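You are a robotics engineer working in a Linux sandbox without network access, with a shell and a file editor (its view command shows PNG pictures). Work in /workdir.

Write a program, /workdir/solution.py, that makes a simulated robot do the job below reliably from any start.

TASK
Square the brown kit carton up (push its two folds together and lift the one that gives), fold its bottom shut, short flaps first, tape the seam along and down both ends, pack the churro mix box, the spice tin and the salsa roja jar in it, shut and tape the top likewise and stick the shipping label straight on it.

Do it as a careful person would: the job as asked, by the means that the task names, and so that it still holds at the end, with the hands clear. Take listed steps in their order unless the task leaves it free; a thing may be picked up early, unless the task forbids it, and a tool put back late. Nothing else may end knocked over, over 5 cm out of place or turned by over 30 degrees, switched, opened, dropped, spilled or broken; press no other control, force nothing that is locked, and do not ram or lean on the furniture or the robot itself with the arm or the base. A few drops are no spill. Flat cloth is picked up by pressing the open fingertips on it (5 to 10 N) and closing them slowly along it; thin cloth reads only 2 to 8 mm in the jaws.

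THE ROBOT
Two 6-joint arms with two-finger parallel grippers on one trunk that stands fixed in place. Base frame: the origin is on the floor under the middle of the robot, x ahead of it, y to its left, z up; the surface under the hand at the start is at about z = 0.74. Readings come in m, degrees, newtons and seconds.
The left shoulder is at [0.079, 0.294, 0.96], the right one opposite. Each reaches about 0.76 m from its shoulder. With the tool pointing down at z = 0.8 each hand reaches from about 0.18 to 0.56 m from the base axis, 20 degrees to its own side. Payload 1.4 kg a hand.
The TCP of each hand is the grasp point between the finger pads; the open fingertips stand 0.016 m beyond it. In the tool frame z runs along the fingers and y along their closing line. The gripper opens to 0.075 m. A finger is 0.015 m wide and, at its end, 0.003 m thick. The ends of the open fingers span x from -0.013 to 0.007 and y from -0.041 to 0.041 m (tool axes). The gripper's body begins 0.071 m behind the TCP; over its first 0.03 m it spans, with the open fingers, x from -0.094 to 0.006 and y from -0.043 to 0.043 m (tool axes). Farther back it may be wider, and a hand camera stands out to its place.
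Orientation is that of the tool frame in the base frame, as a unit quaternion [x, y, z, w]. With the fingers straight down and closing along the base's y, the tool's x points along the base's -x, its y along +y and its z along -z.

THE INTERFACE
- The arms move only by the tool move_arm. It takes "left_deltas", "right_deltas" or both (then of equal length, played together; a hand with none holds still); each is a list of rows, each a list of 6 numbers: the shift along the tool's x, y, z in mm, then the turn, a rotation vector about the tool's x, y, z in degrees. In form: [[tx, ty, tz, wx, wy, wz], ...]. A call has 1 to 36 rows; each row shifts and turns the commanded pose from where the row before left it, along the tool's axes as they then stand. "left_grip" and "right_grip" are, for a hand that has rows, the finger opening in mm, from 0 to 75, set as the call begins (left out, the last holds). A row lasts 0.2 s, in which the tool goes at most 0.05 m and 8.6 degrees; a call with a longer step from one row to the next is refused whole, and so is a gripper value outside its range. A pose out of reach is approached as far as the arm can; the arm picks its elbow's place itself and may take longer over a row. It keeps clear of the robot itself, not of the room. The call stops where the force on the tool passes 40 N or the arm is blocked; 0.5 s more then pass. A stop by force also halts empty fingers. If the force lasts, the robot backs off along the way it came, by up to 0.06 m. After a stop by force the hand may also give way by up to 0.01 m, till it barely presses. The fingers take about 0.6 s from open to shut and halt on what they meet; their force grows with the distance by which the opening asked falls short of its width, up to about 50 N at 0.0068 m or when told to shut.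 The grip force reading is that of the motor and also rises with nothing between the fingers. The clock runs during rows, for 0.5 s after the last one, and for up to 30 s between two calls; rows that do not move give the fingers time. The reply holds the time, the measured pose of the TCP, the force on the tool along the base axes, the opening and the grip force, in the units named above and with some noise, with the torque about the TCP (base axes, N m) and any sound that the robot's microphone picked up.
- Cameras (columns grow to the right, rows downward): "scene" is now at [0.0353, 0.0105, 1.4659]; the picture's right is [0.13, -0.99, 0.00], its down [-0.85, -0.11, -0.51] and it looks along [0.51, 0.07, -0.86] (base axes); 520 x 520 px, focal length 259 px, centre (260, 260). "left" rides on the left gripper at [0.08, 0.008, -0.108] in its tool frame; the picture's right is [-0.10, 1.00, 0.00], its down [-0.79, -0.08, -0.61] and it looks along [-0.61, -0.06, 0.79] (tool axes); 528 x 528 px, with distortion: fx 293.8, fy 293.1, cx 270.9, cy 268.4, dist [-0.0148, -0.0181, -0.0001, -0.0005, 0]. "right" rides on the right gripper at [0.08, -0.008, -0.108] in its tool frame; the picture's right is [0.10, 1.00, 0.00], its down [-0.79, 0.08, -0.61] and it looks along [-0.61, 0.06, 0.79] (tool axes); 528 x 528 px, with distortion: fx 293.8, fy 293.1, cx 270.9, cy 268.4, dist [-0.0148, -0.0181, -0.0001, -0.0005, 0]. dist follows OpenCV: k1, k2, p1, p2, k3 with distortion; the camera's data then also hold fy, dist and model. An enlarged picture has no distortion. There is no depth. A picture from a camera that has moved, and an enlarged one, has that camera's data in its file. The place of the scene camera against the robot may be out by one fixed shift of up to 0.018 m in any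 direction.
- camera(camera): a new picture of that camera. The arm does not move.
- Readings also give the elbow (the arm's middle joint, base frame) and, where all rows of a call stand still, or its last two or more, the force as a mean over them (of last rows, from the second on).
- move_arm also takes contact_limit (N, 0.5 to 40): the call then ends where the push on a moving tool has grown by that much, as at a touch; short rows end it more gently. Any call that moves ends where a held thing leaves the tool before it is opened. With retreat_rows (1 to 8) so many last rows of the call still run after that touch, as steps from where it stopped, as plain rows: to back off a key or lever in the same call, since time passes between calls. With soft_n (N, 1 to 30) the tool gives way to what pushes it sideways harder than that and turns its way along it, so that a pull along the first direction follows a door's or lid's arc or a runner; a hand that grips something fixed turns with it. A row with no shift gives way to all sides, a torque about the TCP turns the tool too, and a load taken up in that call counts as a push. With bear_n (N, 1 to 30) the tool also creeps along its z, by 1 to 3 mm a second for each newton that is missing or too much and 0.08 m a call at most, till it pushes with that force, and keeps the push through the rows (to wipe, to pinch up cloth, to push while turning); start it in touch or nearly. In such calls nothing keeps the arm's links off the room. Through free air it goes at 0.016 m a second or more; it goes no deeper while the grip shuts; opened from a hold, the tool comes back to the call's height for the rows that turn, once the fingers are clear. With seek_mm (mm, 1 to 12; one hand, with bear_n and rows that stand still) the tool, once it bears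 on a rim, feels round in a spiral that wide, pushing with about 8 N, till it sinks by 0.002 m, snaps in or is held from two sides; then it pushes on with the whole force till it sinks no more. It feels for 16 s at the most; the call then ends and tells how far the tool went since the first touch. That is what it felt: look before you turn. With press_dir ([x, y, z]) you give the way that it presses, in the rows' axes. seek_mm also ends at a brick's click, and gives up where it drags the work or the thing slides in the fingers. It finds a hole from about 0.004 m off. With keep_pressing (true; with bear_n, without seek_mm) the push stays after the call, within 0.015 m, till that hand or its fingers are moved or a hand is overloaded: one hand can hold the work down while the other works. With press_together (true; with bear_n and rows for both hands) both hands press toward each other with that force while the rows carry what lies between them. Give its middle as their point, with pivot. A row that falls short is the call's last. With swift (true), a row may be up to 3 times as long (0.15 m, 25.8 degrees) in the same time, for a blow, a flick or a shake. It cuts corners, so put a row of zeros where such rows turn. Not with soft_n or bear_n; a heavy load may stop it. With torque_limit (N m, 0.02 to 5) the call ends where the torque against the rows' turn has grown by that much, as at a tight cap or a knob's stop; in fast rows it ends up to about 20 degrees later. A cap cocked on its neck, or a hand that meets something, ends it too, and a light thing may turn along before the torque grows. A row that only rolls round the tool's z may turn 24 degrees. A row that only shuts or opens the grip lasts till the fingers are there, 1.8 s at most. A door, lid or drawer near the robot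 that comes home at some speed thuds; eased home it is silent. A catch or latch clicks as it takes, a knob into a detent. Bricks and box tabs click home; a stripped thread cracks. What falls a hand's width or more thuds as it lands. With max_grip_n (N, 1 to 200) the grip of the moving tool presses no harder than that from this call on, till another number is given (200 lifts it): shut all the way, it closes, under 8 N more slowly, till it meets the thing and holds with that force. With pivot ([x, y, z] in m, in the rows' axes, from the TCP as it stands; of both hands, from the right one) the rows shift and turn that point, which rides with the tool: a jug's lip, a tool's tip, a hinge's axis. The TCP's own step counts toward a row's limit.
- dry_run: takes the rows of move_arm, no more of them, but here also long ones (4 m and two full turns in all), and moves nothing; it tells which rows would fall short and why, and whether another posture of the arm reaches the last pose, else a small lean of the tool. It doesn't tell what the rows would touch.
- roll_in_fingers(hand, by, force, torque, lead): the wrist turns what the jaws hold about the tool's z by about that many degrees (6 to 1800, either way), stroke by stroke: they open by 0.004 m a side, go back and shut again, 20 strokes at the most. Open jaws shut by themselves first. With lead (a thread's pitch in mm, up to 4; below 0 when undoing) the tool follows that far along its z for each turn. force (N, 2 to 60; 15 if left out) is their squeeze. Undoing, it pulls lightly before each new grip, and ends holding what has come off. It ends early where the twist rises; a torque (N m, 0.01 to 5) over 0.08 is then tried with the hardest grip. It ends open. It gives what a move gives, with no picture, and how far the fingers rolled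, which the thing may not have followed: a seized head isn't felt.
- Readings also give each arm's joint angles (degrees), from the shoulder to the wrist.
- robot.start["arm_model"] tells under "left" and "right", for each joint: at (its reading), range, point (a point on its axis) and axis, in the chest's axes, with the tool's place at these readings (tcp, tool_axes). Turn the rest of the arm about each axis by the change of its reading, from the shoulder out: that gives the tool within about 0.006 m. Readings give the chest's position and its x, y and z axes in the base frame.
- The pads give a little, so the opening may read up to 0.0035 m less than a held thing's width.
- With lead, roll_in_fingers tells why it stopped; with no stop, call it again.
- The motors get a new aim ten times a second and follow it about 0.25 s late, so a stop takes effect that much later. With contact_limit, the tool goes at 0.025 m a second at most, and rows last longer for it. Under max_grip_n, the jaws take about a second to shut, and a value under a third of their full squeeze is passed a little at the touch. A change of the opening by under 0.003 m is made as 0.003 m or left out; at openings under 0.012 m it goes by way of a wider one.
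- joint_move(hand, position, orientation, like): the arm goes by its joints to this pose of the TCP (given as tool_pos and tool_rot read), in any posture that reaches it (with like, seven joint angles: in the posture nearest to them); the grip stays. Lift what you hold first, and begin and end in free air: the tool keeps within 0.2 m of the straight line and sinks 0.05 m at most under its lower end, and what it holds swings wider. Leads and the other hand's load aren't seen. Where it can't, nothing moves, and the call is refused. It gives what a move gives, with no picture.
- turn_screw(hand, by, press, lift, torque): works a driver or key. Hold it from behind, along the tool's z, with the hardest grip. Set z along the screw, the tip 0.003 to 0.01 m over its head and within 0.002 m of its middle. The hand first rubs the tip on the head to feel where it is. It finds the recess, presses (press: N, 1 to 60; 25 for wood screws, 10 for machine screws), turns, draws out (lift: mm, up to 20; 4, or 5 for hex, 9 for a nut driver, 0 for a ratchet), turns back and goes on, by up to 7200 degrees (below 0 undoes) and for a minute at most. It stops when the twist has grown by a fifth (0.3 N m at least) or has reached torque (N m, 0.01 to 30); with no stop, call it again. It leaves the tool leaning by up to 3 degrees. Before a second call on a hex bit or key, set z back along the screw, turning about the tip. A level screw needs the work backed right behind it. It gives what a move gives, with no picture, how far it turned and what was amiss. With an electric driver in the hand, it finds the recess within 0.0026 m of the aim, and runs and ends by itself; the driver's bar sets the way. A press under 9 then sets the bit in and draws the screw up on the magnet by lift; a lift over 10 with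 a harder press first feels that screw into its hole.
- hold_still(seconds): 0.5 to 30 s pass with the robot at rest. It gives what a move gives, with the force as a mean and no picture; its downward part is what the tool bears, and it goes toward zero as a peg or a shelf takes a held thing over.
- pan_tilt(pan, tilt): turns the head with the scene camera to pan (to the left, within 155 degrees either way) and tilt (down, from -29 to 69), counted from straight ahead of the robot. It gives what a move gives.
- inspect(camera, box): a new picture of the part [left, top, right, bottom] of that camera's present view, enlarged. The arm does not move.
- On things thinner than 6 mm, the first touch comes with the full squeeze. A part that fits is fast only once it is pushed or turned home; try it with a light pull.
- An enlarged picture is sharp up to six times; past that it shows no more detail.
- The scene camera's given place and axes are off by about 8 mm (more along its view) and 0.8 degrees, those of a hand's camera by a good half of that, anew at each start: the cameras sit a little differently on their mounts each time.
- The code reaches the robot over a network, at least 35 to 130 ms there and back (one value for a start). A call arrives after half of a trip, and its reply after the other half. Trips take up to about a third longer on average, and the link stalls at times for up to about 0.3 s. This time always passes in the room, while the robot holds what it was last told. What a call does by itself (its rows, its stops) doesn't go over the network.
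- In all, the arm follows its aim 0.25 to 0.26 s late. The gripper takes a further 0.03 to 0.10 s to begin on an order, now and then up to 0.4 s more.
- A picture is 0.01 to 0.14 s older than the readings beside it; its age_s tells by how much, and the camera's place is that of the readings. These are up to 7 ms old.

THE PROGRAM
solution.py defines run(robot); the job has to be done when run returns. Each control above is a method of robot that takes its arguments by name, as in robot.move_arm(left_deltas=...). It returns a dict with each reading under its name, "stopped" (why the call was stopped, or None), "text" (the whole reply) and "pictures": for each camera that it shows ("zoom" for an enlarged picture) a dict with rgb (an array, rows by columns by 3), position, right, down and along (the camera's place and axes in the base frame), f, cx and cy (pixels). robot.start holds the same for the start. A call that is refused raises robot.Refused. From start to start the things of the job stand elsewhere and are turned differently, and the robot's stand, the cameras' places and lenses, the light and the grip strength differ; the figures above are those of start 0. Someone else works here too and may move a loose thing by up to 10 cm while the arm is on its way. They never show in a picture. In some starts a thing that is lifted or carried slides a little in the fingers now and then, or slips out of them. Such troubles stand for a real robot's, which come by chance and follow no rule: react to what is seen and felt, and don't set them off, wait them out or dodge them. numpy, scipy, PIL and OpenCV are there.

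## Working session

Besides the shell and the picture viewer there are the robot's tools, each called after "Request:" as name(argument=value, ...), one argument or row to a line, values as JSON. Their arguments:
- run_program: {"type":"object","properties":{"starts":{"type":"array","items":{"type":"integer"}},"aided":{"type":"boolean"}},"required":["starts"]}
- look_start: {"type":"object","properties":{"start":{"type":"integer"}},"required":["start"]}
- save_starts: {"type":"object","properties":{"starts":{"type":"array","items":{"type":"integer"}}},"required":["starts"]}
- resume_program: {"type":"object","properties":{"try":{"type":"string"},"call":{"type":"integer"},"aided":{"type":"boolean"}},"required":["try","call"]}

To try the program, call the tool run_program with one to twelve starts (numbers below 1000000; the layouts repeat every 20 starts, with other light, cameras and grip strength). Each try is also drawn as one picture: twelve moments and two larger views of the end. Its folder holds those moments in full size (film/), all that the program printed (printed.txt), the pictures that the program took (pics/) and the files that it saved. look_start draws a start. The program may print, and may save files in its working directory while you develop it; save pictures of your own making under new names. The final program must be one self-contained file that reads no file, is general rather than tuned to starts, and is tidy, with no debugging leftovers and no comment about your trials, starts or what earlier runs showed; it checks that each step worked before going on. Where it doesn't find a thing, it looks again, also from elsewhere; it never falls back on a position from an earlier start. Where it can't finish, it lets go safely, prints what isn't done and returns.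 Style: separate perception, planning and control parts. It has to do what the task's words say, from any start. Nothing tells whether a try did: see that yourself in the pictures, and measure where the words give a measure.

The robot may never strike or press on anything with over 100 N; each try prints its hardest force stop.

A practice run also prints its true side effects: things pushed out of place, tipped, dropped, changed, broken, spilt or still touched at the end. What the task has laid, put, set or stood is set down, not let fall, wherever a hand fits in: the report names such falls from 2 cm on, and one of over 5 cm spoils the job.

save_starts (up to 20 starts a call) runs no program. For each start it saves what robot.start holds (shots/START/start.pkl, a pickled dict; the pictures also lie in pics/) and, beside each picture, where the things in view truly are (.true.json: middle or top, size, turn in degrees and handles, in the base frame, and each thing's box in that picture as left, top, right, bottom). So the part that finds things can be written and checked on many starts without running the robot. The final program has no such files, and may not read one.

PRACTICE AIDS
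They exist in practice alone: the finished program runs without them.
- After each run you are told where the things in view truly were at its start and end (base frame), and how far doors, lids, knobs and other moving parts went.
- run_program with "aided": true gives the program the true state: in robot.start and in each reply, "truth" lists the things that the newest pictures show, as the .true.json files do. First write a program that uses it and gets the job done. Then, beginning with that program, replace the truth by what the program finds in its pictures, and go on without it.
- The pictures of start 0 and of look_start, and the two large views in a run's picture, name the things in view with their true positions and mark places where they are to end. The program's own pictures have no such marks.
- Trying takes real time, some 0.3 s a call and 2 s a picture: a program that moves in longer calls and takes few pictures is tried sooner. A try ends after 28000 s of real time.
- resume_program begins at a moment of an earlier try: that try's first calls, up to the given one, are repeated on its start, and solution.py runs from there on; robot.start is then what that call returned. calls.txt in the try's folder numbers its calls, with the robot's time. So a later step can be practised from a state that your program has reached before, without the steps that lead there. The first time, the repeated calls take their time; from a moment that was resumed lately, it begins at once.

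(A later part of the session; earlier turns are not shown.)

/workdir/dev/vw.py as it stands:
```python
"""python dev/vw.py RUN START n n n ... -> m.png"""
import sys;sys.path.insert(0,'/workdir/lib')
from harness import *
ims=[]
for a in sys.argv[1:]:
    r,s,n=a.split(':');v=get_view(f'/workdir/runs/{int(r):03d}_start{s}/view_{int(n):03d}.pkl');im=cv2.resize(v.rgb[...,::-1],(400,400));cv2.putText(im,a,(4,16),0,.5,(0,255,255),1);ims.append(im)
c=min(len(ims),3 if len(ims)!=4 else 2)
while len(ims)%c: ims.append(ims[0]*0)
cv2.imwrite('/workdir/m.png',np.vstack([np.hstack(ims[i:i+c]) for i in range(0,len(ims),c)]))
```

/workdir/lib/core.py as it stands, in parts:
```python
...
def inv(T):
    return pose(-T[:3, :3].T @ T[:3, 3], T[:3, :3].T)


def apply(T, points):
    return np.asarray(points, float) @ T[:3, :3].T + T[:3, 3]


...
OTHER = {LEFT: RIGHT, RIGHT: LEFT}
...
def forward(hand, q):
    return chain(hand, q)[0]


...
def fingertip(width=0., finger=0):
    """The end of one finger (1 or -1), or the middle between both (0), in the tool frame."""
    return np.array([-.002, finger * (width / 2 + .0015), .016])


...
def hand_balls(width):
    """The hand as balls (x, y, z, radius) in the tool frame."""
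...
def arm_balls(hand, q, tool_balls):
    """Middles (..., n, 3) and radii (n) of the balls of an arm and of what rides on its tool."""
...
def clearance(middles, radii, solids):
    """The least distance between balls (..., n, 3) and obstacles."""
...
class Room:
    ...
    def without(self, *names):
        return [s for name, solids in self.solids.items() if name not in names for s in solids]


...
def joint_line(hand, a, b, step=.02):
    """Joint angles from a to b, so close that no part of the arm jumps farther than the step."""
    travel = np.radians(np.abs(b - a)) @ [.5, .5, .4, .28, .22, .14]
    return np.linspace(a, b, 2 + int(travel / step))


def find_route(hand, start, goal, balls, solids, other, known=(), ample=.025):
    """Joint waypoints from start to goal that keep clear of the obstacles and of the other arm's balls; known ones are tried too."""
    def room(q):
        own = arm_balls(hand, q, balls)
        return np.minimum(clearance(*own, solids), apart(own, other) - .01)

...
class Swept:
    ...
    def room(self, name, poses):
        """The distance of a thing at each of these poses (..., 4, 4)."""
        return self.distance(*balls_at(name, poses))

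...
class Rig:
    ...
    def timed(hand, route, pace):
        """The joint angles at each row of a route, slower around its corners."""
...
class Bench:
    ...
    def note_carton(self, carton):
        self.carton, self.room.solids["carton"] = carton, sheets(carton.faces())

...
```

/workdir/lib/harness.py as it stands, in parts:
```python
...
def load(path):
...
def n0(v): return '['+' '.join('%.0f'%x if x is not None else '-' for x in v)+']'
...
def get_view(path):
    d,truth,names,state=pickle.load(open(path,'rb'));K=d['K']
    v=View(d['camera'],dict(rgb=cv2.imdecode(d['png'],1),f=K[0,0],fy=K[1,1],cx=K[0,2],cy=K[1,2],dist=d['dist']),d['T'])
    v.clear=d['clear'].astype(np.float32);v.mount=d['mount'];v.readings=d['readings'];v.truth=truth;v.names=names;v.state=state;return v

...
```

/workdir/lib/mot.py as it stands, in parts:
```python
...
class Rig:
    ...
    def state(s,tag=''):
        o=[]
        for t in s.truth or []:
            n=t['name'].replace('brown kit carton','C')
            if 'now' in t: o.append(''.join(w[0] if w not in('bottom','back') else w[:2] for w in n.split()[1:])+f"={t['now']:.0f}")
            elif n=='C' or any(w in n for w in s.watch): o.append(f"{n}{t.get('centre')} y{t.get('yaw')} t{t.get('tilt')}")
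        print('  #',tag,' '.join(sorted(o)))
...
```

```bash
cd /workdir; grep -nE "^ *(34[5-9]|36[2-6]) " runs/063_start5/calls.txt | cut -c1-600; ls runs/063_start5 | head -50; cat src/52_handling.py
```

```text
345:345 619.9 s move_arm
346:346 620.0 s inspect
347:347 623.2 s move_arm
348:348 626.1 s move_arm
349:349 626.1 s inspect
362:362 647.5 s move_arm
363:363 647.5 s inspect
364:364 651.4 s move_arm
365:365 654.2 s move_arm
366:366 654.3 s inspect
calls.txt
ck_0.pkl
ck_1.pkl
ck_2.pkl
ck_3.pkl
ck_4.pkl
ck_5.pkl
ck_6.pkl
ck_7.pkl
film
film.png
log.txt
pics
printed.txt
snap_231.png
solution.py
stops.txt
trace.txt
view_002.pkl
view_003.pkl
view_004.pkl
view_006.pkl
view_007.pkl
view_009.pkl
view_010.pkl
view_012.pkl
view_013.pkl
view_015.pkl
view_016.pkl
view_018.pkl
view_019.pkl
view_022.pkl
view_030.pkl
view_031.pkl
view_032.pkl
view_033.pkl
view_036.pkl
view_038.pkl
view_047.pkl
view_049.pkl
view_058.pkl
view_061.pkl
view_064.pkl
view_067.pkl
view_075.pkl
view_079.pkl
view_085.pkl
view_087.pkl
view_090.pkl
view_099.pkl


# ======================================================================================
# Planning: looking, picking and placing
# ======================================================================================

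EYE, SIGHT = np.array([.08, 0, -.108]), unit([-.27, 0, 1])  # the hand camera and its freest line of sight
APPROACH = .07
FROM_HANDLE = np.array([-.02, 0, 0])  # a fallen gun is taken this much farther from its side plate
WEIGHTS = {BOX: 1.4, TIN: .7, JAR: 1.4, GUN: 4.5, LABEL: 0}
SQUEEZES = {BOX: 12, TIN: 12, JAR: 15, GUN: 200}


def look_poses(hand, target, solids, count, other=None):
    """Poses on the hand's own side, clear of the other arm, from which it sees the target, with the wrist set most differently."""
    random = np.random.default_rng(0)
    sights = unit(random.normal(0, .5, (1200, 3)) * [1, 1, 0] - Z)
    poses = np.array([placed(frame(sight, heading(random.uniform(0, 360))) @ frame(SIGHT, X).T, EYE,
                             target - random.uniform(.32, .45) * sight) for sight in sights])
    poses = poses[SIDE[hand] * (poses[:, 1, 3] - target[1]) > 0]
    poses = poses[merit(hand, poses[:, None], hand_balls(OPEN), solids, .04) > .9]
    if other and len(poses):
        poses = poses[apart(arm_balls(hand, inverse(hand, poses)[0], hand_balls(OPEN)), other) > .05]
    if len(poses) < count:
        raise Failure(f"the {hand} hand finds no place to look from")
    wrists = inverse(hand, poses)[0][:, 3:] * [1, 1, .6]
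    chosen = [np.linalg.norm(wrists - wrists.mean(0), axis=1).argmin()]
    while len(chosen) < count:
        chosen.append(np.linalg.norm(wrists[:, None] - wrists[chosen], axis=-1).min(1).argmax())
    return poses[sorted(chosen, key=lambda k: wrists[k, 2])]


def gun_grasp(side, lean, roll=0):
    """A grasp on the gun's handle; side 1 has the hand's camera toward the roller."""
    return pose([.04, 0, -.004], rot(X, roll) @ rot(Y, -lean) @ frame(-Z, side * X))


def grasps(name):
    """Tool poses on a thing, in its frame, and how much each is disliked."""
    if name == GUN:
        choices = [(gun_grasp(side, lean, roll), abs(lean) / 150 + abs(roll) / 25)
                   for side in (-1, 1) for lean in range(-20, 61, 10) for roll in (0, -8, 8, -16, 16)]
    else:
        height = .023 - GOODS[name][2] / 2
        choices = [(pose(height * Z, frame(-Z, heading(yaw)) @ rot(X, roll) @ rot(Y, lean)), abs(lean) / 150 + abs(roll) / 25)
                   for yaw in range(0, 360, 20 if name == JAR else 180) for roll in ((0,) if name == JAR else (-10, 0, 10))
                   for lean in (-45, -30, -15, 0, 12, 24)]
    return np.array([grasp for grasp, _ in choices]), np.array([dislike for _, dislike in choices])


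def handling(hand, poses, grips, solids):
    """The merit (poses, grips) of taking or leaving a thing at each pose with each grasp."""
    at = (poses[:, None] @ grips).reshape(-1, 4, 4)
    strokes = np.stack([at, at @ pose(-APPROACH * Z), pose(.04 * Z) @ at], 1)
    return merit(hand, strokes, hand_balls(OPEN), solids, .012).reshape(len(poses), len(grips))


def effort(goals, start, turning=1 / 300):
    """A cost for carrying a thing from its start to each goal."""
    turns = wrap(np.degrees(np.arctan2(goals[:, 1, 0], goals[:, 0, 0])) - azimuth(start[:3, 0]))
    return 2 * np.linalg.norm(goals[:, :3, 3] - start[:3, 3], axis=1) + turning * np.abs(turns)


def plan_transfer(name, start, goals, costs, solids, hands=HANDS):
    """The best hand, grasp and goal for carrying a thing from start to one of the goals."""
    grips, dislikes = grasps(name)
    quarters = quarters_rolled(start)
    grips = pose(FROM_HANDLE * (name == GUN and quarters != 0), rot(X, -90 * quarters)) @ grips
    picks = {hand: handling(hand, start[None], grips, solids)[0] for hand in hands}
    order, best, plan = np.argsort(costs)[:500], -np.inf, None
    for first, hand in itertools.product(range(0, len(order), 25), hands):
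        some = order[first:first + 25]
        usable = np.flatnonzero((picks[hand] > 0) & (picks[hand] - dislikes - costs[some[0]] > best))
        if len(usable):
            merits = np.minimum(handling(hand, goals[some], grips[usable], solids), picks[hand][usable])
            scores = np.where(merits > 0, merits - dislikes[usable] - costs[some, None], -np.inf)
            goal, grip = np.unravel_index(scores.argmax(), scores.shape)
            if scores.max() > best:
                best, plan = scores.max(), (hand, grips[usable[grip]], goals[some[goal]])
    if plan is None:
        raise Failure(f"no way to carry the {name}")
    return plan


def balls_at(name, poses):
    balls = thing_balls(name, np.eye(4))
    return balls[:, :3] @ np.swapaxes(poses[..., :3, :3], -1, -2) + poses[..., None, :3, 3], balls[:, 3]


def free_places(name, near, table, solids, swept, reach=.4):
    """Poses on the table at which a thing is clear of the obstacles and of all that will pass."""
    front, left, right = table
    step, yaws = {GUN: (.04, range(0, 360, 15)), JAR: (.015, [0])}.get(name, (.02, range(0, 360, 30)))
    poses = np.array([resting(name, x, y, yaw) for x in np.arange(front + .04, .68, step) for y in np.arange(left - .04, right, -step)
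                      if np.hypot(x - near[0], y - near[1]) < reach for yaw in yaws])
    middles, radii = balls_at(name, poses)
    keep = ((middles[..., :2] - radii[:, None] > [front + .01, right + .01]) & (middles[..., 1:2] + radii[:, None] < left - .01)).all((1, 2))
    keep[keep] = swept.distance(middles[keep], radii) > .012
    keep[keep] = clearance(middles[keep], radii, solids) > .015
    return poses[keep]


class Swept:
    """What will pass over the table: the arms on their strokes (hand, poses, opening), and the carton."""

    def __init__(self, strokes=(), cartons=()):
        self.strokes, self.cartons = list(strokes), list(cartons)

    def __add__(self, other):
        return Swept(self.strokes + other.strokes, self.cartons + other.cartons)

    @staticmethod
    def cells(points):
        return np.round((points[..., :2] - GRID[0, 0, :2]) / GRID_STEP).astype(int)

    def arms(self, wider=0.):
        return [arm_balls(hand, inverse(hand, np.array(poses))[0], hand_balls(width + wider)) for hand, poses, width in self.strokes]

    def distance(self, middles, radii):
        """How far a thing of these balls (..., n, 3) lies from all that passes lower than its top."""
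        top, free = (middles[..., 2] + radii).max(initial=TABLE) + .01, np.ones(GRID.shape[:2], np.uint8)
        for passing, sizes in self.arms(.03):
            sections = sizes ** 2 - np.maximum(passing[..., 2] - top, 0) ** 2
            for (i, j), section in zip(self.cells(passing[sections > 0]), sections[sections > 0]):
                cv2.circle(free, (int(j), int(i)), int(np.sqrt(section) / GRID_STEP + .5), 0, -1)
        for carton in self.cartons:
            cv2.fillConvexPoly(free, cv2.convexHull(self.cells(carton.faces().reshape(-1, 3))[:, ::-1].astype(np.int32)), 0)
        cells = np.clip(self.cells(middles), 0, np.array(free.shape) - 1)
        return (cv2.distanceTransform(free, cv2.DIST_L2, 5)[cells[..., 0], cells[..., 1]] * GRID_STEP - radii).min(-1)

    def room(self, name, poses):
        """The distance of a thing at each of these poses (..., 4, 4)."""
        return self.distance(*balls_at(name, poses))

    def hits(self, name, T):
        return (Swept(cartons=self.cartons).room(name, T) < .004
                or any(clearance(*balls, thing_solids(name, T)).min() < .003 for balls in self.arms()))
```

```bash
cd /workdir; cat > /tmp/r5.py <<'E'
import sys,pickle
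sys.path.insert(0,'/workdir/lib')
from harness import *
import core
job,_,_=pickle.load(open('runs/063_start5/ck_7.pkl','rb'))
rig=job.rig
for a,b in ((346,349),(363,366)):
    va,vb=get_view(f'runs/063_start5/view_{a}.pkl'),get_view(f'runs/063_start5/view_{b}.pkl')
    c=vb.state[0]; print(c.place,c.short,c.long)
    job.note_carton(c)
    solids=job.room.without()
    for h,w in ((LEFT,.06),(RIGHT,0)):
        qa,qb=va.readings[h]+rig.calibration.offsets[h],vb.readings[h]+rig.calibration.offsets[h]
        balls=hand_balls(w)
        other=arm_balls(OTHER[h],va.readings[OTHER[h]],hand_balls(0))
        r=find_route(h,qa,qb,balls,solids,other)
        print(h,len(r),np.round(r))
        rows=np.array(Rig.timed(h,r,2))
        L=inv(c.lid)
        for q in rows:
            mid,rad=arm_balls(h,q,balls)
            ds=[clearance(mid,rad,[s]) for s in job.room.solids['carton']]
            print('  tip',n0(apply(L,apply(forward(h,q),fingertip()))*1e3),'clear %.0f face %d'%(min(ds)*1e3,np.argmin(ds)))
        q=np.vstack([joint_line(h,x,y,.005) for x,y in zip(r,r[1:])])
        print('  min',clearance(*arm_balls(h,q,balls),job.room.solids['carton']).min())
E
python /tmp/r5.py; sed -n 60,150p src/20_things.py
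```

```text
[  0.468  -0.139 -86.966] [90 90] [0. 0.]
left 2 [[-55.   3.  89.  80.  90.  -0.]
 [ 45.  34.  70.  47.  67. -36.]]
  tip [-677 -212 169] clear 423 face 9
  tip [-669 -184 166] clear 421 face 9
  tip [-642 -128 160] clear 418 face 9
  tip [-602 -77 153] clear 414 face 9
  tip [-549 -32 145] clear 411 face 9
  tip [-484 2 138] clear 350 face 5
  tip [-411 24 130] clear 276 face 5
  tip [-330 31 122] clear 205 face 5
  tip [-247 21 114] clear 144 face 5
  tip [-163 -6 106] clear 69 face 9
  tip [-84 -51 97] clear 20 face 9
  tip [-47 -80 93] clear 31 face 9
  min 0.020433331605895413
right 3 [[ 28.  22.  85.  69.  81. -64.]
 [  4.  31.  77.  36.  64.  25.]
 [  7.  38.  74.  31.  66.  27.]]
  tip [-5 -74 84] clear 9 face 9
  tip [-5 -65 83] clear 11 face 9
  tip [-3 -47 82] clear 24 face 9
  tip [-1 -28 82] clear 41 face 9
  tip [1 -7 83] clear 60 face 9
  tip [5 14 86] clear 53 face 5
  tip [11 37 92] clear 40 face 5
  tip [18 60 99] clear 28 face 5
  tip [29 83 109] clear 31 face 5
  tip [35 94 115] clear 37 face 5
  tip [24 108 97] clear 28 face 5
  tip [13 120 78] clear 25 face 5
  min 0.008708604556921525
[  0.464  -0.139 -87.821] [90 90] [0. 0.]
left 2 [[-55.   3.  89.  79.  90.  -0.]
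 [ 45.  35.  69.  48.  66. -37.]]
  tip [-676 -218 169] clear 421 face 9
  tip [-668 -189 166] clear 419 face 9
  tip [-641 -133 159] clear 416 face 9
  tip [-601 -81 153] clear 412 face 9
  tip [-549 -35 146] clear 409 face 9
  tip [-485 0 138] clear 351 face 5
  tip [-411 23 130] clear 277 face 5
  tip [-331 31 122] clear 205 face 5
  tip [-247 22 114] clear 144 face 5
  tip [-163 -4 106] clear 70 face 9
  tip [-83 -47 97] clear 20 face 9
  tip [-45 -76 93] clear 30 face 9
  min 0.019575348722674933
right 3 [[ 27.  22.  85.  69.  81. -64.]
 [  4.  29.  79.  35.  64.  25.]
 [  7.  37.  76.  30.  66.  27.]]
  tip [-5 -72 85] clear 10 face 9
  tip [-4 -63 84] clear 12 face 9
  tip [-2 -46 82] clear 26 face 9
  tip [-0 -27 82] clear 43 face 9
  tip [2 -7 84] clear 61 face 9
  tip [6 14 87] clear 54 face 5
  tip [11 36 93] clear 41 face 5
  tip [19 59 101] clear 30 face 5
  tip [29 82 111] clear 32 face 5
  tip [35 93 116] clear 38 face 5
  tip [24 106 99] clear 28 face 5
  tip [12 119 80] clear 25 face 5
  min 0.00958880456539998

    def but(self, **changes):
        state = {name: getattr(self, name) for name in ("place", "stance", "corner", "short", "long", "base")}
        return Carton(**{**state, **changes})

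    def faces(self):
        folds = {(1, wall): angle for wall, angle in zip(SHORT + LONG, (*self.short, *self.long))}
        folds.update({(-1, wall): self.base for wall in WALLS})
        return apply(self.T, carton_panels(self.corner, folds))

    def off(self, place):
        """How far it is from a place; a degree counts as two millimetres."""
        return np.linalg.norm((self.place - place) * [1, 1, .002])


def block(size, middle=(0, 0, 0)):
    """The faces of a box."""
    faces = [(0, 1, 3, 2), (4, 5, 7, 6), (0, 1, 5, 4), (2, 3, 7, 6), (0, 2, 6, 4), (1, 3, 7, 5)]
    return (CORNERS * size / 2 + middle)[np.array(faces)]


def drum(radius, height, middle=(0, 0, 0), sides=16):
    """An upright cylinder made of rectangles."""
    rim = np.array([radius * heading(360 * k / sides) for k in range(sides)]) + middle
    a, b, up = rim, np.roll(rim, -1, 0), height / 2 * Z
    lid = np.stack([a, b, np.roll(a, sides // 2, 0), np.roll(b, sides // 2, 0)], 1)[:sides // 2] + up
    return np.concatenate([np.stack([a - up, b - up, b + up, a + up], 1), lid])


BOX, TIN, JAR, GUN, LABEL, LEAFLET = "churro mix box", "spice tin", "salsa roja jar", "tape gun", "label", "leaflet"
GOODS = {BOX: np.array([.105, .052, .038]), TIN: np.array([.08, .05, .032]), JAR: np.array([.054, .054, .041])}

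# Gun frame: origin in the middle of the handle, x toward the roller, y toward the roll's side.
ROLLER, ROLLER_RADIUS = np.array([.235, -.035, 0]), .012
HANDLE, ROLL = np.array([.12, .022, .034]), np.array([.132, .026, 0])
HUB, HUB_RADIUS = ROLL + .025 * Z, .036  # the red disc in the roll

# Label frame: y along the long side; the end at -y overhangs the feeder.
LABEL_SIZE = np.array([.076, .114, 0])
FEEDER_SIZE, FEEDER_MIDDLE = np.array([.12, .118, .075]), np.array([0, .026, -.0375])

LEAFLET_SIZE, LEAFLET_LEAN = (.42, .3), 15

# What each thing looks like (faces in its own frame), and the height of that frame when it rests.
SHAPES = {
    BOX: (block(GOODS[BOX] - .0015), TABLE + .019),
    TIN: (block(GOODS[TIN] - [.002, .002, .005]), TABLE + .016),
    JAR: (drum(.0265, .037, .001 * Z), TABLE + .0205),
    GUN: (np.concatenate([block(np.array([.128, .021, .03]), .007 * X), drum(HUB_RADIUS, 0, HUB)[16:]]), TABLE + .029),
    LABEL: (block(LABEL_SIZE)[4:5], TABLE + .075),
}


def resting(name, x, y, yaw):
    return planar(x, y, yaw, SHAPES[name][1])


def place_of(T):
    return np.array([T[0, 3], T[1, 3], azimuth(T[:3, 0])])


def gripped_width(name, closing=Y):
    return (HANDLE if name == GUN else GOODS[name])[np.abs(closing).argmax()] - .001


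def symmetries(name):
    return np.array([planar(0, 0, yaw, 0) for yaw in range(0, 360, {JAR: 30, GUN: 360}.get(name, 180))])


# A lie is a thing's pose counted from its resting pose at the same place.
HULLS = {GUN: np.concatenate([block(HANDLE), drum(.055, .058, ROLL), block([.024, .024, .05], ROLLER)]).reshape(-1, 3),
         **{name: CORNERS * size / 2 for name, size in GOODS.items()}}
FLAT_LIE = np.eye(4)


def tipped(name, roll, pitch=0.):
    """The lie of a thing on the table that is rolled about its x, and pitched."""
    R = rot(Y, -pitch) @ rot(X, roll)
    return pose((TABLE - SHAPES[name][1] - (HULLS[name] @ R[2]).min()) * Z, R)


def fallen_lies(name):
    return [tipped(name, *angles) for angles in ([(180, 0), (-90, 21), (90, 7)] if name == GUN else [(90, 0)])]


def lie_of(name, T):
    return inv(resting(name, *place_of(T))) @ T


def quarters_rolled(T):
    return round(np.degrees(np.arctan2(T[2, 1], T[2, 2])) / 90)
```

```bash
cd /workdir; W=200 ./tt 063 5 430 490; sed -n 430,490p runs/063_start5/calls.txt | tr '\n' ';'; ls runs/063_start5/film; tail -30 runs/063_start5/printed.txt
```

```text
430 bear/drive R lag[1 -0 -1] F[4 -2 3] w22 | [553 -138 792] -96 90 c89 [90 91 90 92] heard: rip 
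431 bear/drive R lag[-1 2 -3] F[10 -3 3] w22 | [553 -138 792] -96 90 c89 [90 91 90 92] heard: rip 
432 relax/drive L lag[-0 1 0] F[0 -2 -2] w54 R lag[1 1 -3] F[-8 3 -8] w22 | [553 -138 792] -96 90 c89 [90 91 90 92]  
433 back_off/drive R lag[1 -0 -2] F[-11 4 -8] w22 | [553 -138 792] -96 90 c89 [90 91 90 92]  
435 put/travel/drive R lag[-1 0 6] F[2 1 -3] w22 | [553 -138 792] -96 90 c89 [90 91 90 92]  
436 put/drive R lag[-0 1 5] F[0 0 -3] w22 | [553 -138 792] -96 90 c89 [90 91 90 92]  
437 put/drive R lag[2 -2 0] F[-3 -7 -0] w22 | [553 -138 792] -96 90 c89 [90 91 90 92]  
438 let_go/put/grip R lag[1 -1 -0] F[1 1 -1] w74 | [553 -138 792] -96 90 c89 [90 91 90 92]  
439 put/drive R lag[1 -3 -5] F[-2 -2 -2] w74 | [553 -138 792] -96 90 c89 [90 91 90 92]  
441 rest/travel/drive R lag[0 1 -1] F[4 4 2] w74 | [553 -138 792] -96 90 c89 [90 91 90 92]  
443 turn/travel/grip L lag[-1 1 1] F[1 -0 -1] w70 R lag[1 -0 -1] F[1 0 -1] w0 | [553 -138 792] -96 90 c89 [90 91 90 92]  
444 turn/travel/drive L lag[-0 2 2] F[-1 -1 1] w70 R lag[1 1 0] F[-0 0 2] w0 | [553 -138 792] -96 90 c89 [90 91 90 92]  
446 turn/drive L lag[2 -1 3] F[-10 2 -1] w70 R lag[-2 -1 1] F[12 1 -1] w0 | [553 -137 792] -97 90 c89 [90 91 90 92]  
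447 turn/drive L lag[-1 -0 3] F[-13 0 2] w70 R lag[-4 -2 4] F[9 -2 0] w0 | [551 -134 792] -90 90 c89 [90 91 90 92]  
448 turn/drive L lag[-1 -1 -5] F[0 -1 -0] w70 R lag[-2 -0 1] F[-3 -3 1] w0 | [552 -135 792] -90 90 c89 [90 91 90 92]  
451 look_from/travel/grip R lag[-1 -0 1] F[-1 -2 0] w75 | [552 -135 792] -90 90 c89 [90 91 90 92]  
452 look_from/travel/drive R lag[-1 1 -0] F[1 4 1] w75 | [552 -135 792] -90 90 c89 [90 91 90 92]  
454 take/travel/drive R lag[0 1 4] F[-5 -7 -1] w75 | [552 -135 792] -90 90 c89 [90 91 90 92]  
456 take/drive R lag[-1 2 3] F[0 -0 1] w75 | [552 -135 792] -90 90 c89 [90 91 90 92]  
457 take_gun/take/grip R lag[-1 2 1] F[0 1 0] w22 | [552 -135 792] -90 90 c89 [90 91 90 92]  
458 take/drive R lag[-3 0 -1] F[-0 -0 -5] w22 | [552 -135 792] -90 90 c89 [90 91 90 92]  
459 come/travel/drive R lag[0 -0 -6] F[-1 1 -8] w22 | [552 -135 792] -90 90 c89 [90 91 90 92]  
461 glide/drive R lag[1 -4 -3] F[0 1 -1] w22 | [552 -135 792] -90 90 c89 [90 91 90 92]  
462 bear/drive R lag[6 -13 -14] F[-1 2 -1] w22 | [552 -135 792] -90 90 c89 [90 91 90 92]  
463 glide/drive R lag[1 -5 -4] F[-0 1 -7] w22 | [552 -135 792] -90 90 c89 [90 91 90 92]  
464 bear/drive R lag[5 -6 -8] F[-1 -1 -2] w22 | [552 -135 792] -90 90 c89 [90 91 90 92]  
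465 glide/drive R lag[-1 -3 -1] F[1 0 -1] w22 | [552 -135 792] -90 90 c89 [90 91 90 92]  
466 bear/drive R lag[7 -10 -14] F[0 -0 2] w22 | [545 -139 792] -93 90 c89 [90 91 90 92]  
467 bear/drive R lag[19 -30 -37] F[3 -1 -2] w22 | [519 -147 792] -101 90 c89 [90 91 90 92]  
468 relax/drive L lag[-1 -0 -0] F[-0 -3 0] w70 R lag[0 -0 -0] F[1 1 -4] w22 | [519 -147 792] -101 90 c89 [90 91 90 92]  
469 back_off/drive L lag[-1 -0 -2] F[1 2 -3] w70 | [519 -147 792] -101 90 c89 [90 91 90 92]  
470 back_off/drive R lag[0 -0 -3] F[0 1 -6] w22 | [519 -147 792] -101 90 c89 [90 91 90 92]  
471 back_off/drive R lag[0 -1 -7] F[3 -3 -7] w22 | [519 -147 792] -101 90 c89 [90 91 90 92]  
472 back_off/drive R lag[-1 -0 -6] F[1 -1 -5] w22 | [519 -147 792] -101 90 c89 [90 91 90 92]  
473 rest/travel/drive L lag[-3 2 -1] F[2 0 -3] w70 | [519 -147 792] -101 90 c89 [90 91 90 92]  
474 put/travel/drive R lag[-10 37 37] F[-4 -3 0] w22 | [519 -147 792] -101 90 c89 [90 91 90 92]  
476 relax/drive L lag[-2 2 1] F[2 -0 -2] w70 R lag[-2 2 2] F[6 9 -3] w22 | [519 -147 792] -101 90 c89 [90 91 90 92]  
477 put/travel/drive R lag[-9 34 36] F[4 7 2] w22 | [519 -147 792] -101 90 c89 [90 91 90 92]  
479 relax/drive L lag[-1 1 -0] F[-0 -1 -1] w70 R lag[-2 1 1] F[5 8 -3] w22 | [519 -147 792] -101 90 c89 [90 91 90 92]  
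480 put/travel/drive R lag[-9 32 35] F[5 6 1] w22 | [519 -147 792] -101 90 c89 [90 91 90 92]  
482 relax/drive L lag[-1 1 -0] F[1 -0 -0] w70 R lag[-3 2 2] F[-5 -6 -4] w22 | [519 -147 792] -101 90 c89 [90 91 90 92]  
483 put/travel/drive R lag[-8 30 35] F[3 4 3] w22 | [519 -147 792] -101 90 c89 [90 91 90 92]  
430 746.9 s move_arm;431 748.9 s move_arm;432 750.9 s move_arm;433 752.2 s move_arm;434 762.6 s move_arm;435 767.2 s move_arm;436 768.3 s move_arm;437 769.1 s move_arm;438 770.5 s move_arm;439 771.5 s move_arm;440 771.5 s camera;441 773.6 s move_arm;442 773.7 s inspect;443 778.2 s move_arm;444 781.5 s move_arm;445 781.5 s inspect;446 783.8 s move_arm;447 785.2 s move_arm;448 786.8 s move_arm;449 786.9 s inspect;450 787.2 s inspect;451 788.8 s move_arm;452 790.9 s move_arm;453 790.9 s camera;454 793.8 s move_arm;455 793.9 s camera;456 795.4 s move_arm;457 796.8 s move_arm;458 798.0 s move_arm;459 803.7 s move_arm;460 803.8 s inspect;461 804.6 s move_arm;462 805.6 s move_arm;463 806.4 s move_arm;464 807.4 s move_arm;465 808.1 s move_arm;466 809.5 s move_arm;467 811.3 s move_arm;468 812.1 s move_arm;469 813.3 s move_arm;470 814.5 s move_arm;471 815.7 s move_arm;472 816.7 s move_arm;473 819.9 s move_arm;474 826.4 s move_arm;475 827.2 s joint_move;476 828.4 s move_arm;477 829.6 s move_arm;478 830.4 s joint_move;479 831.5 s move_arm;480 832.7 s move_arm;481 833.4 s joint_move;482 834.4 s move_arm;483 835.4 s move_arm;484 836.2 s joint_move;00_0s.png
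01_57s.png
02_92s.png
03_119s.png
04_151s.png
05_186s.png
06_265s.png
07_337s.png
08_420s.png
09_522s.png
10_719s.png
11_836s.png
```

```bash
cd /workdir; ls runs/063_start5/view_4*; python dev/vw.py 63:5:440 63:5:455 63:5:460 63:5:453
```

```text
runs/063_start5/view_401.pkl
runs/063_start5/view_403.pkl
runs/063_start5/view_405.pkl
runs/063_start5/view_410.pkl
runs/063_start5/view_440.pkl
runs/063_start5/view_442.pkl
runs/063_start5/view_445.pkl
runs/063_start5/view_449.pkl
runs/063_start5/view_450.pkl
runs/063_start5/view_453.pkl
runs/063_start5/view_455.pkl
runs/063_start5/view_460.pkl
```

View /workdir/m.png

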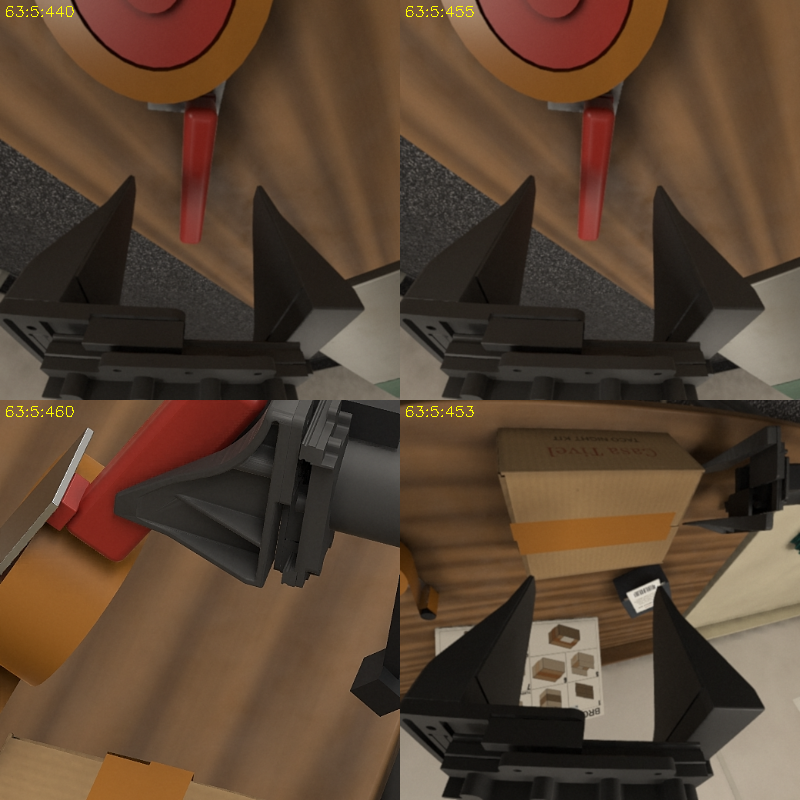

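View /workdir/runs/063_start5/film/11_836s.png

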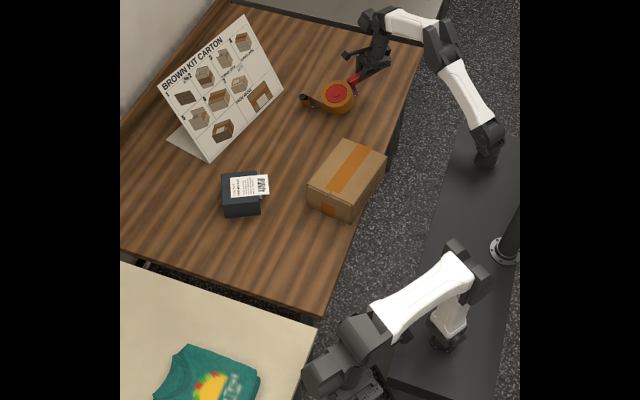

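```bash
cd /workdir; grep -H "sight \[" runs/05[5-9]*/log.txt runs/06*/log.txt | sed -E 's/runs\/(.*)\/log.txt:\[([0-9]+) [0-9]+s\] sight \[\] 0 +at/\1 \2/; s/box.* e /e /' | awk '{printf "%s | ", $0; if (NR%2==0) print ""}' | cut -c1-200; cat src/35_find.py | sed -n 95,176p
```

```text
055_start0 153 [166 -4 -45] true [175 -13 -43] e [6 -4 1] | 055_start12 186 [159 1 -47] true [162 -10 -46] e [0 0 0] | 
055_start14 160 [162 2 -47] true [171 2 -25] e [0 0 0] | 055_start14 209 [161 0 -45] true [178 1 -9] e [0 0 0] | 
055_start14 275 [162 1 -46] true [174 0 -18] e [0 0 0] | 055_start14 326 [162 -0 -46] true [167 12 -39] e [0 0 0] | 
055_start14 510 [161 1 -47] true [173 5 -16] e [0 0 0] | 055_start14 577 [163 2 -47] true [164 17 -39] e [0 0 0] | 
055_start15 168 [164 2 -38] true [171 -2 -32] e [5 1 7] | 055_start15 379 [162 -1 -48] true [164 1 -45] e [-0 -2 -2] | 
055_start17 150 [170 0 -38] true [177 -6 -30] e [11 -3 10] | 055_start17 369 [162 -2 -48] true [166 2 -45] e [1 -4 -2] | 
055_start17 451 [162 -4 -48] true [162 -1 -47] e [2 -4 -2] | 055_start17 531 [163 -3 -48] true [166 -2 -47] e [0 -3 -3] | 
055_start17 608 [163 -3 -50] true [165 4 -50] e [1 -4 -3] | 055_start18 197 [169 5 -36] true [178 5 -38] e [7 3 11] | 
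055_start19 154 [159 -1 -50] true [164 -1 -46] e [1 -2 -1] | 055_start2 174 [168 3 -40] true [168 2 -27] e [6 0 7] | 
055_start3 129 [169 4 -35] true [174 -3 -32] e [10 3 14] | 055_start4 159 [168 4 -32] true [171 -7 -22] e [7 3 12] | 
055_start4 242 [157 2 -44] true [156 -0 -42] e [-3 2 -1] | 055_start4 448 [159 -0 -48] true [156 -3 -46] e [-3 1 -1] | 
055_start7 166 [170 -2 -39] true [166 -11 -32] e [9 -4 7] | 057_start1 174 [101 1 52] true [112 4 47] e [5 -3 1] | 
057_start1 390 [102 -0 50] true [108 6 44] e [4 -2 1] | 057_start10 174 [100 2 49] true [113 6 45] e [-1 -1 -3] | 
057_start10 225 [99 -1 52] true [114 -1 48] e [1 -1 -1] | 057_start13 184 [96 -1 45] true [105 2 37] e [-2 -1 -5] | 
057_start14 232 [98 1 53] true [96 -1 58] e [0 0 0] | 057_start14 316 [99 1 53] true [99 4 58] e [0 0 0] | 
057_start17 208 [104 -6 46] true [110 -9 45] e [4 -6 -6] | 057_start17 429 [102 -2 49] true [105 2 49] e [3 -6 -5] | 
057_start2 265 [99 -1 48] true [93 -11 57] e [2 -4 -4] | 057_start2 512 [96 2 51] true [97 8 57] e [-1 -2 -3] | 
057_start4 144 [95 -3 49] true [99 -6 49] e [-2 -1 -4] | 057_start4 391 [96 3 54] true [96 1 57] e [-2 -0 -2] | 
057_start6 222 [100 -3 50] true [103 -5 49] e [-1 -3 -4] | 057_start9 278 [102 3 53] true [102 4 51] e [2 -2 -1] | 
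057_start9 495 [100 -1 50] true [100 0 49] e [2 -2 -1] | 059_start10 322 [99 1 51] true [113 1 48] e [1 -1 -1] | 
059_start10 580 [99 1 53] true [107 6 48] e [2 -0 2] | 059_start13 200 [100 -2 49] true [109 3 44] e [1 -1 -1] | 
059_start13 416 [99 2 52] true [106 8 45] e [0 -0 -0] | 059_start14 180 [96 1 53] true [98 3 57] e [0 0 0] | 
059_start14 407 [99 3 54] true [103 5 58] e [0 0 0] | 059_start16 172 [96 1 49] true [105 3 50] e [1 -2 -4] | 
059_start16 365 [99 4 53] true [104 10 55] e [-0 -1 -2] | 059_start20 172 [96 1 48] true [107 3 50] e [-2 -2 -5] | 
059_start27 162 [100 -2 46] true [105 -1 45] e [-0 -4 -8] | 059_start27 363 [98 -2 46] true [98 -3 46] e [-1 -4 -7] | 
059_start5 216 [93 -7 45] true [96 -5 49] e [-4 -7 -8] | 059_start5 499 [98 -2 48] true [96 -6 52] e [-3 -6 -7] | 
059_start8 194 [101 0 51] true [107 1 51] e [1 -3 -4] | 059_start8 400 [99 2 51] true [104 3 51] e [0 -2 -3] | 
059_start9 168 [100 4 55] true [102 5 53] e [2 -2 -1] | 059_start9 365 [101 4 55] true [104 6 54] e [2 -2 -1] | 
063_start10 211 [98 0 52] true [112 3 48] e [-0 -1 -3] | 063_start10 438 [99 2 54] true [105 2 50] e [0 1 1] | 
063_start13 203 [96 1 48] true [106 11 39] e [-3 -0 -5] | 063_start13 414 [98 0 52] true [101 6 46] e [0 -0 0] | 
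063_start20 271 [98 -2 47] true [111 -1 43] e [-2 -5 -8] | 063_start20 492 [99 -2 48] true [105 1 46] e [1 -6 -5] | 
063_start24 143 [98 -1 48] true [100 -2 46] e [-0 -3 -5] | 063_start24 374 [99 0 50] true [102 -1 49] e [1 -3 -4] | 
063_start32 212 [97 2 51] true [103 -9 49] e [0 0 0] | 063_start32 451 [98 4 53] true [102 -5 51] e [0 0 0] | 
063_start35 169 [97 1 47] true [100 2 48] e [-1 -2 -4] | 063_start35 382 [99 3 49] true [102 2 51] e [-1 -2 -3] | 
063_start38 313 [93 9 55] true [112 15 42] e [-4 10 3] | 063_start38 610 [97 9 57] true [103 7 44] e [-0 6 4] | 
063_start39 151 [100 -3 50] true [107 -2 52] e [2 -2 -2] | 063_start39 395 [99 2 55] true [108 17 54] e [-1 2 2] | 
063_start5 187 [96 -7 42] true [100 -5 48] e [-4 -8 -9] | 063_start5 410 [97 -7 49] true [94 -13 53] e [-0 -8 -5] | 
063_start5 460 [22 -4 44] true [23 94 61] e [0 0 0] | 063_start6 209 [98 -3 48] true [103 -3 47] e [-0 -3 -4] | 
063_start6 420 [98 5 50] true [101 18 49] e [-1 0 -2] | 
    """How far the label with about this pose lies off in a view from close by, and how well it fits."""
    shift, share, count = fit_edges([view], lambda v: apply(label, SHAPES[LABEL][0]) + v, "white", np.zeros(3),
                                    (.006, .006, .008), (.012, .008, .004))
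    return shift, share * min(1, count / 12)


def play(carton):
    """The angles of the carton that may differ from what is believed, and by about how much."""
    if carton.corner == FLAT:
        return {}
    if carton.stance == LYING or carton.long.min() > 45:
        return dict(corner=7 if carton.loose else 1.5)
    return dict(corner=4 if carton.loose else 1.5, short=10 if carton.short.min() > 15 else 2, long=2)


def taped_share(views, carton):
    """How much of the seam on the carton's top is seen to be covered by tape."""
    if carton.stance == LYING or carton.long.min() < 80:
        return 0.
    seam = apply(carton.lid, list(itertools.product(np.linspace(-.1, .1, 11), (-.012, 0, .012), [BOARD])))
    return shown(views, "tape", seam)


def fit_carton(views, guess, spread):
    """The carton near a guess and how well it fits."""
    free = play(guess)
    sizes = [np.size(getattr(guess, name)) for name in free]

    def model(values):
        parts = np.split(values[3:], np.cumsum(sizes)[:-1])
        return guess.but(place=values[:3], **{name: part.squeeze()[()] for name, part in zip(free, parts)})

    values = np.concatenate([guess.place] + [np.ravel(getattr(guess, name)) for name in free])
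    stages = [((.012, .03, .06), spread)] if spread[0] > .03 else []
    for depths, spread in stages + [((.004, .01, .02), np.minimum(spread, (.025, .025, 10)))]:
        probes = [around_outline(view, model(values).faces(), values[:3], depths) for view in views]
        values[:3], covered = search_place(probes, "card", values[:3], spread, 4, 300)
    values, share, count = fit_edges(views, lambda v: model(v).faces(), "card", values,
                                     np.r_[.01, .01, 4, np.repeat(list(free.values()), sizes)], (.009, .006, .004))
    carton = guess.but(place=values[:3], corner=model(values).corner)
    return carton, (share * min(1, count / 60) + .3 * taped_share(views, carton)) * ramp(covered, .55, .7)


def find_flat_carton(views):
    plan = colour_map(views, "card", TABLE + .01) * (GRID[..., 1] < .2)
    fits = [fit_carton(views, Carton((x, y + .075, -90), corner=FLAT), (.08, .08, 50)) for x, y in peaks(plan, .25, 2)]
    return max(fits, key=lambda found: found[1], default=(None, 0))


def find_table(views):
    """The table top's front, left and right edge."""
    wood = colour_map(views, "wood", TABLE) > .5
    rows, columns = np.flatnonzero(wood.sum(1) > .3 / GRID_STEP), np.flatnonzero(wood.sum(0) > .15 / GRID_STEP)
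    if not len(rows) or not len(columns):
        raise Failure("the table is not to be seen")
    return GRID[rows[0], 0, 0], GRID[0, columns[-1], 1], GRID[0, columns[0], 1]


def find_leaflet(views, behind):
    """The place of the foot of the leaflet that leans behind the given point; x runs along the foot."""
    xs, half = np.linspace(-1, 1, 25), LEAFLET_SIZE[0] / 2
    sheet = [(x * (half - .005), h * sin(LEAFLET_LEAN), TABLE + h * cos(LEAFLET_LEAN)) for x in xs for h in (.006, .015, .03)]
    table = [(x * half, -d, TABLE) for x in xs for d in (.006, .018)]
    table += [(side * (half + d), y, TABLE) for side in (-1, 1) for d in (.01, .025, .04) for y in (0, .01, .02)]
    wanted = np.arange(len(sheet) + len(table)) < len(sheet)
    probes = [(view, np.array(sheet + table), wanted) for view in views]
    return search_place(probes, "white", (behind[0] + .3, behind[1], -90), (.17, .25, 30), 6, 1500)


def on_table(table):
    front, left, right = table
    return lambda x, y: (x > front - .02) & (x < front + .55) & (y > right) & (y < left + .02)


def around(T, distance):
    return lambda x, y: np.hypot(x - T[0, 3], y - T[1, 3]) < distance


def whereabouts(name, carton, table):
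    """Where a thing is looked for at first: the tape gun right of the carton, the rest left of it."""
    front, left, right = table
    return on_table((front, carton[1], right) if name == GUN else (front, left, carton[1] - .1))
```

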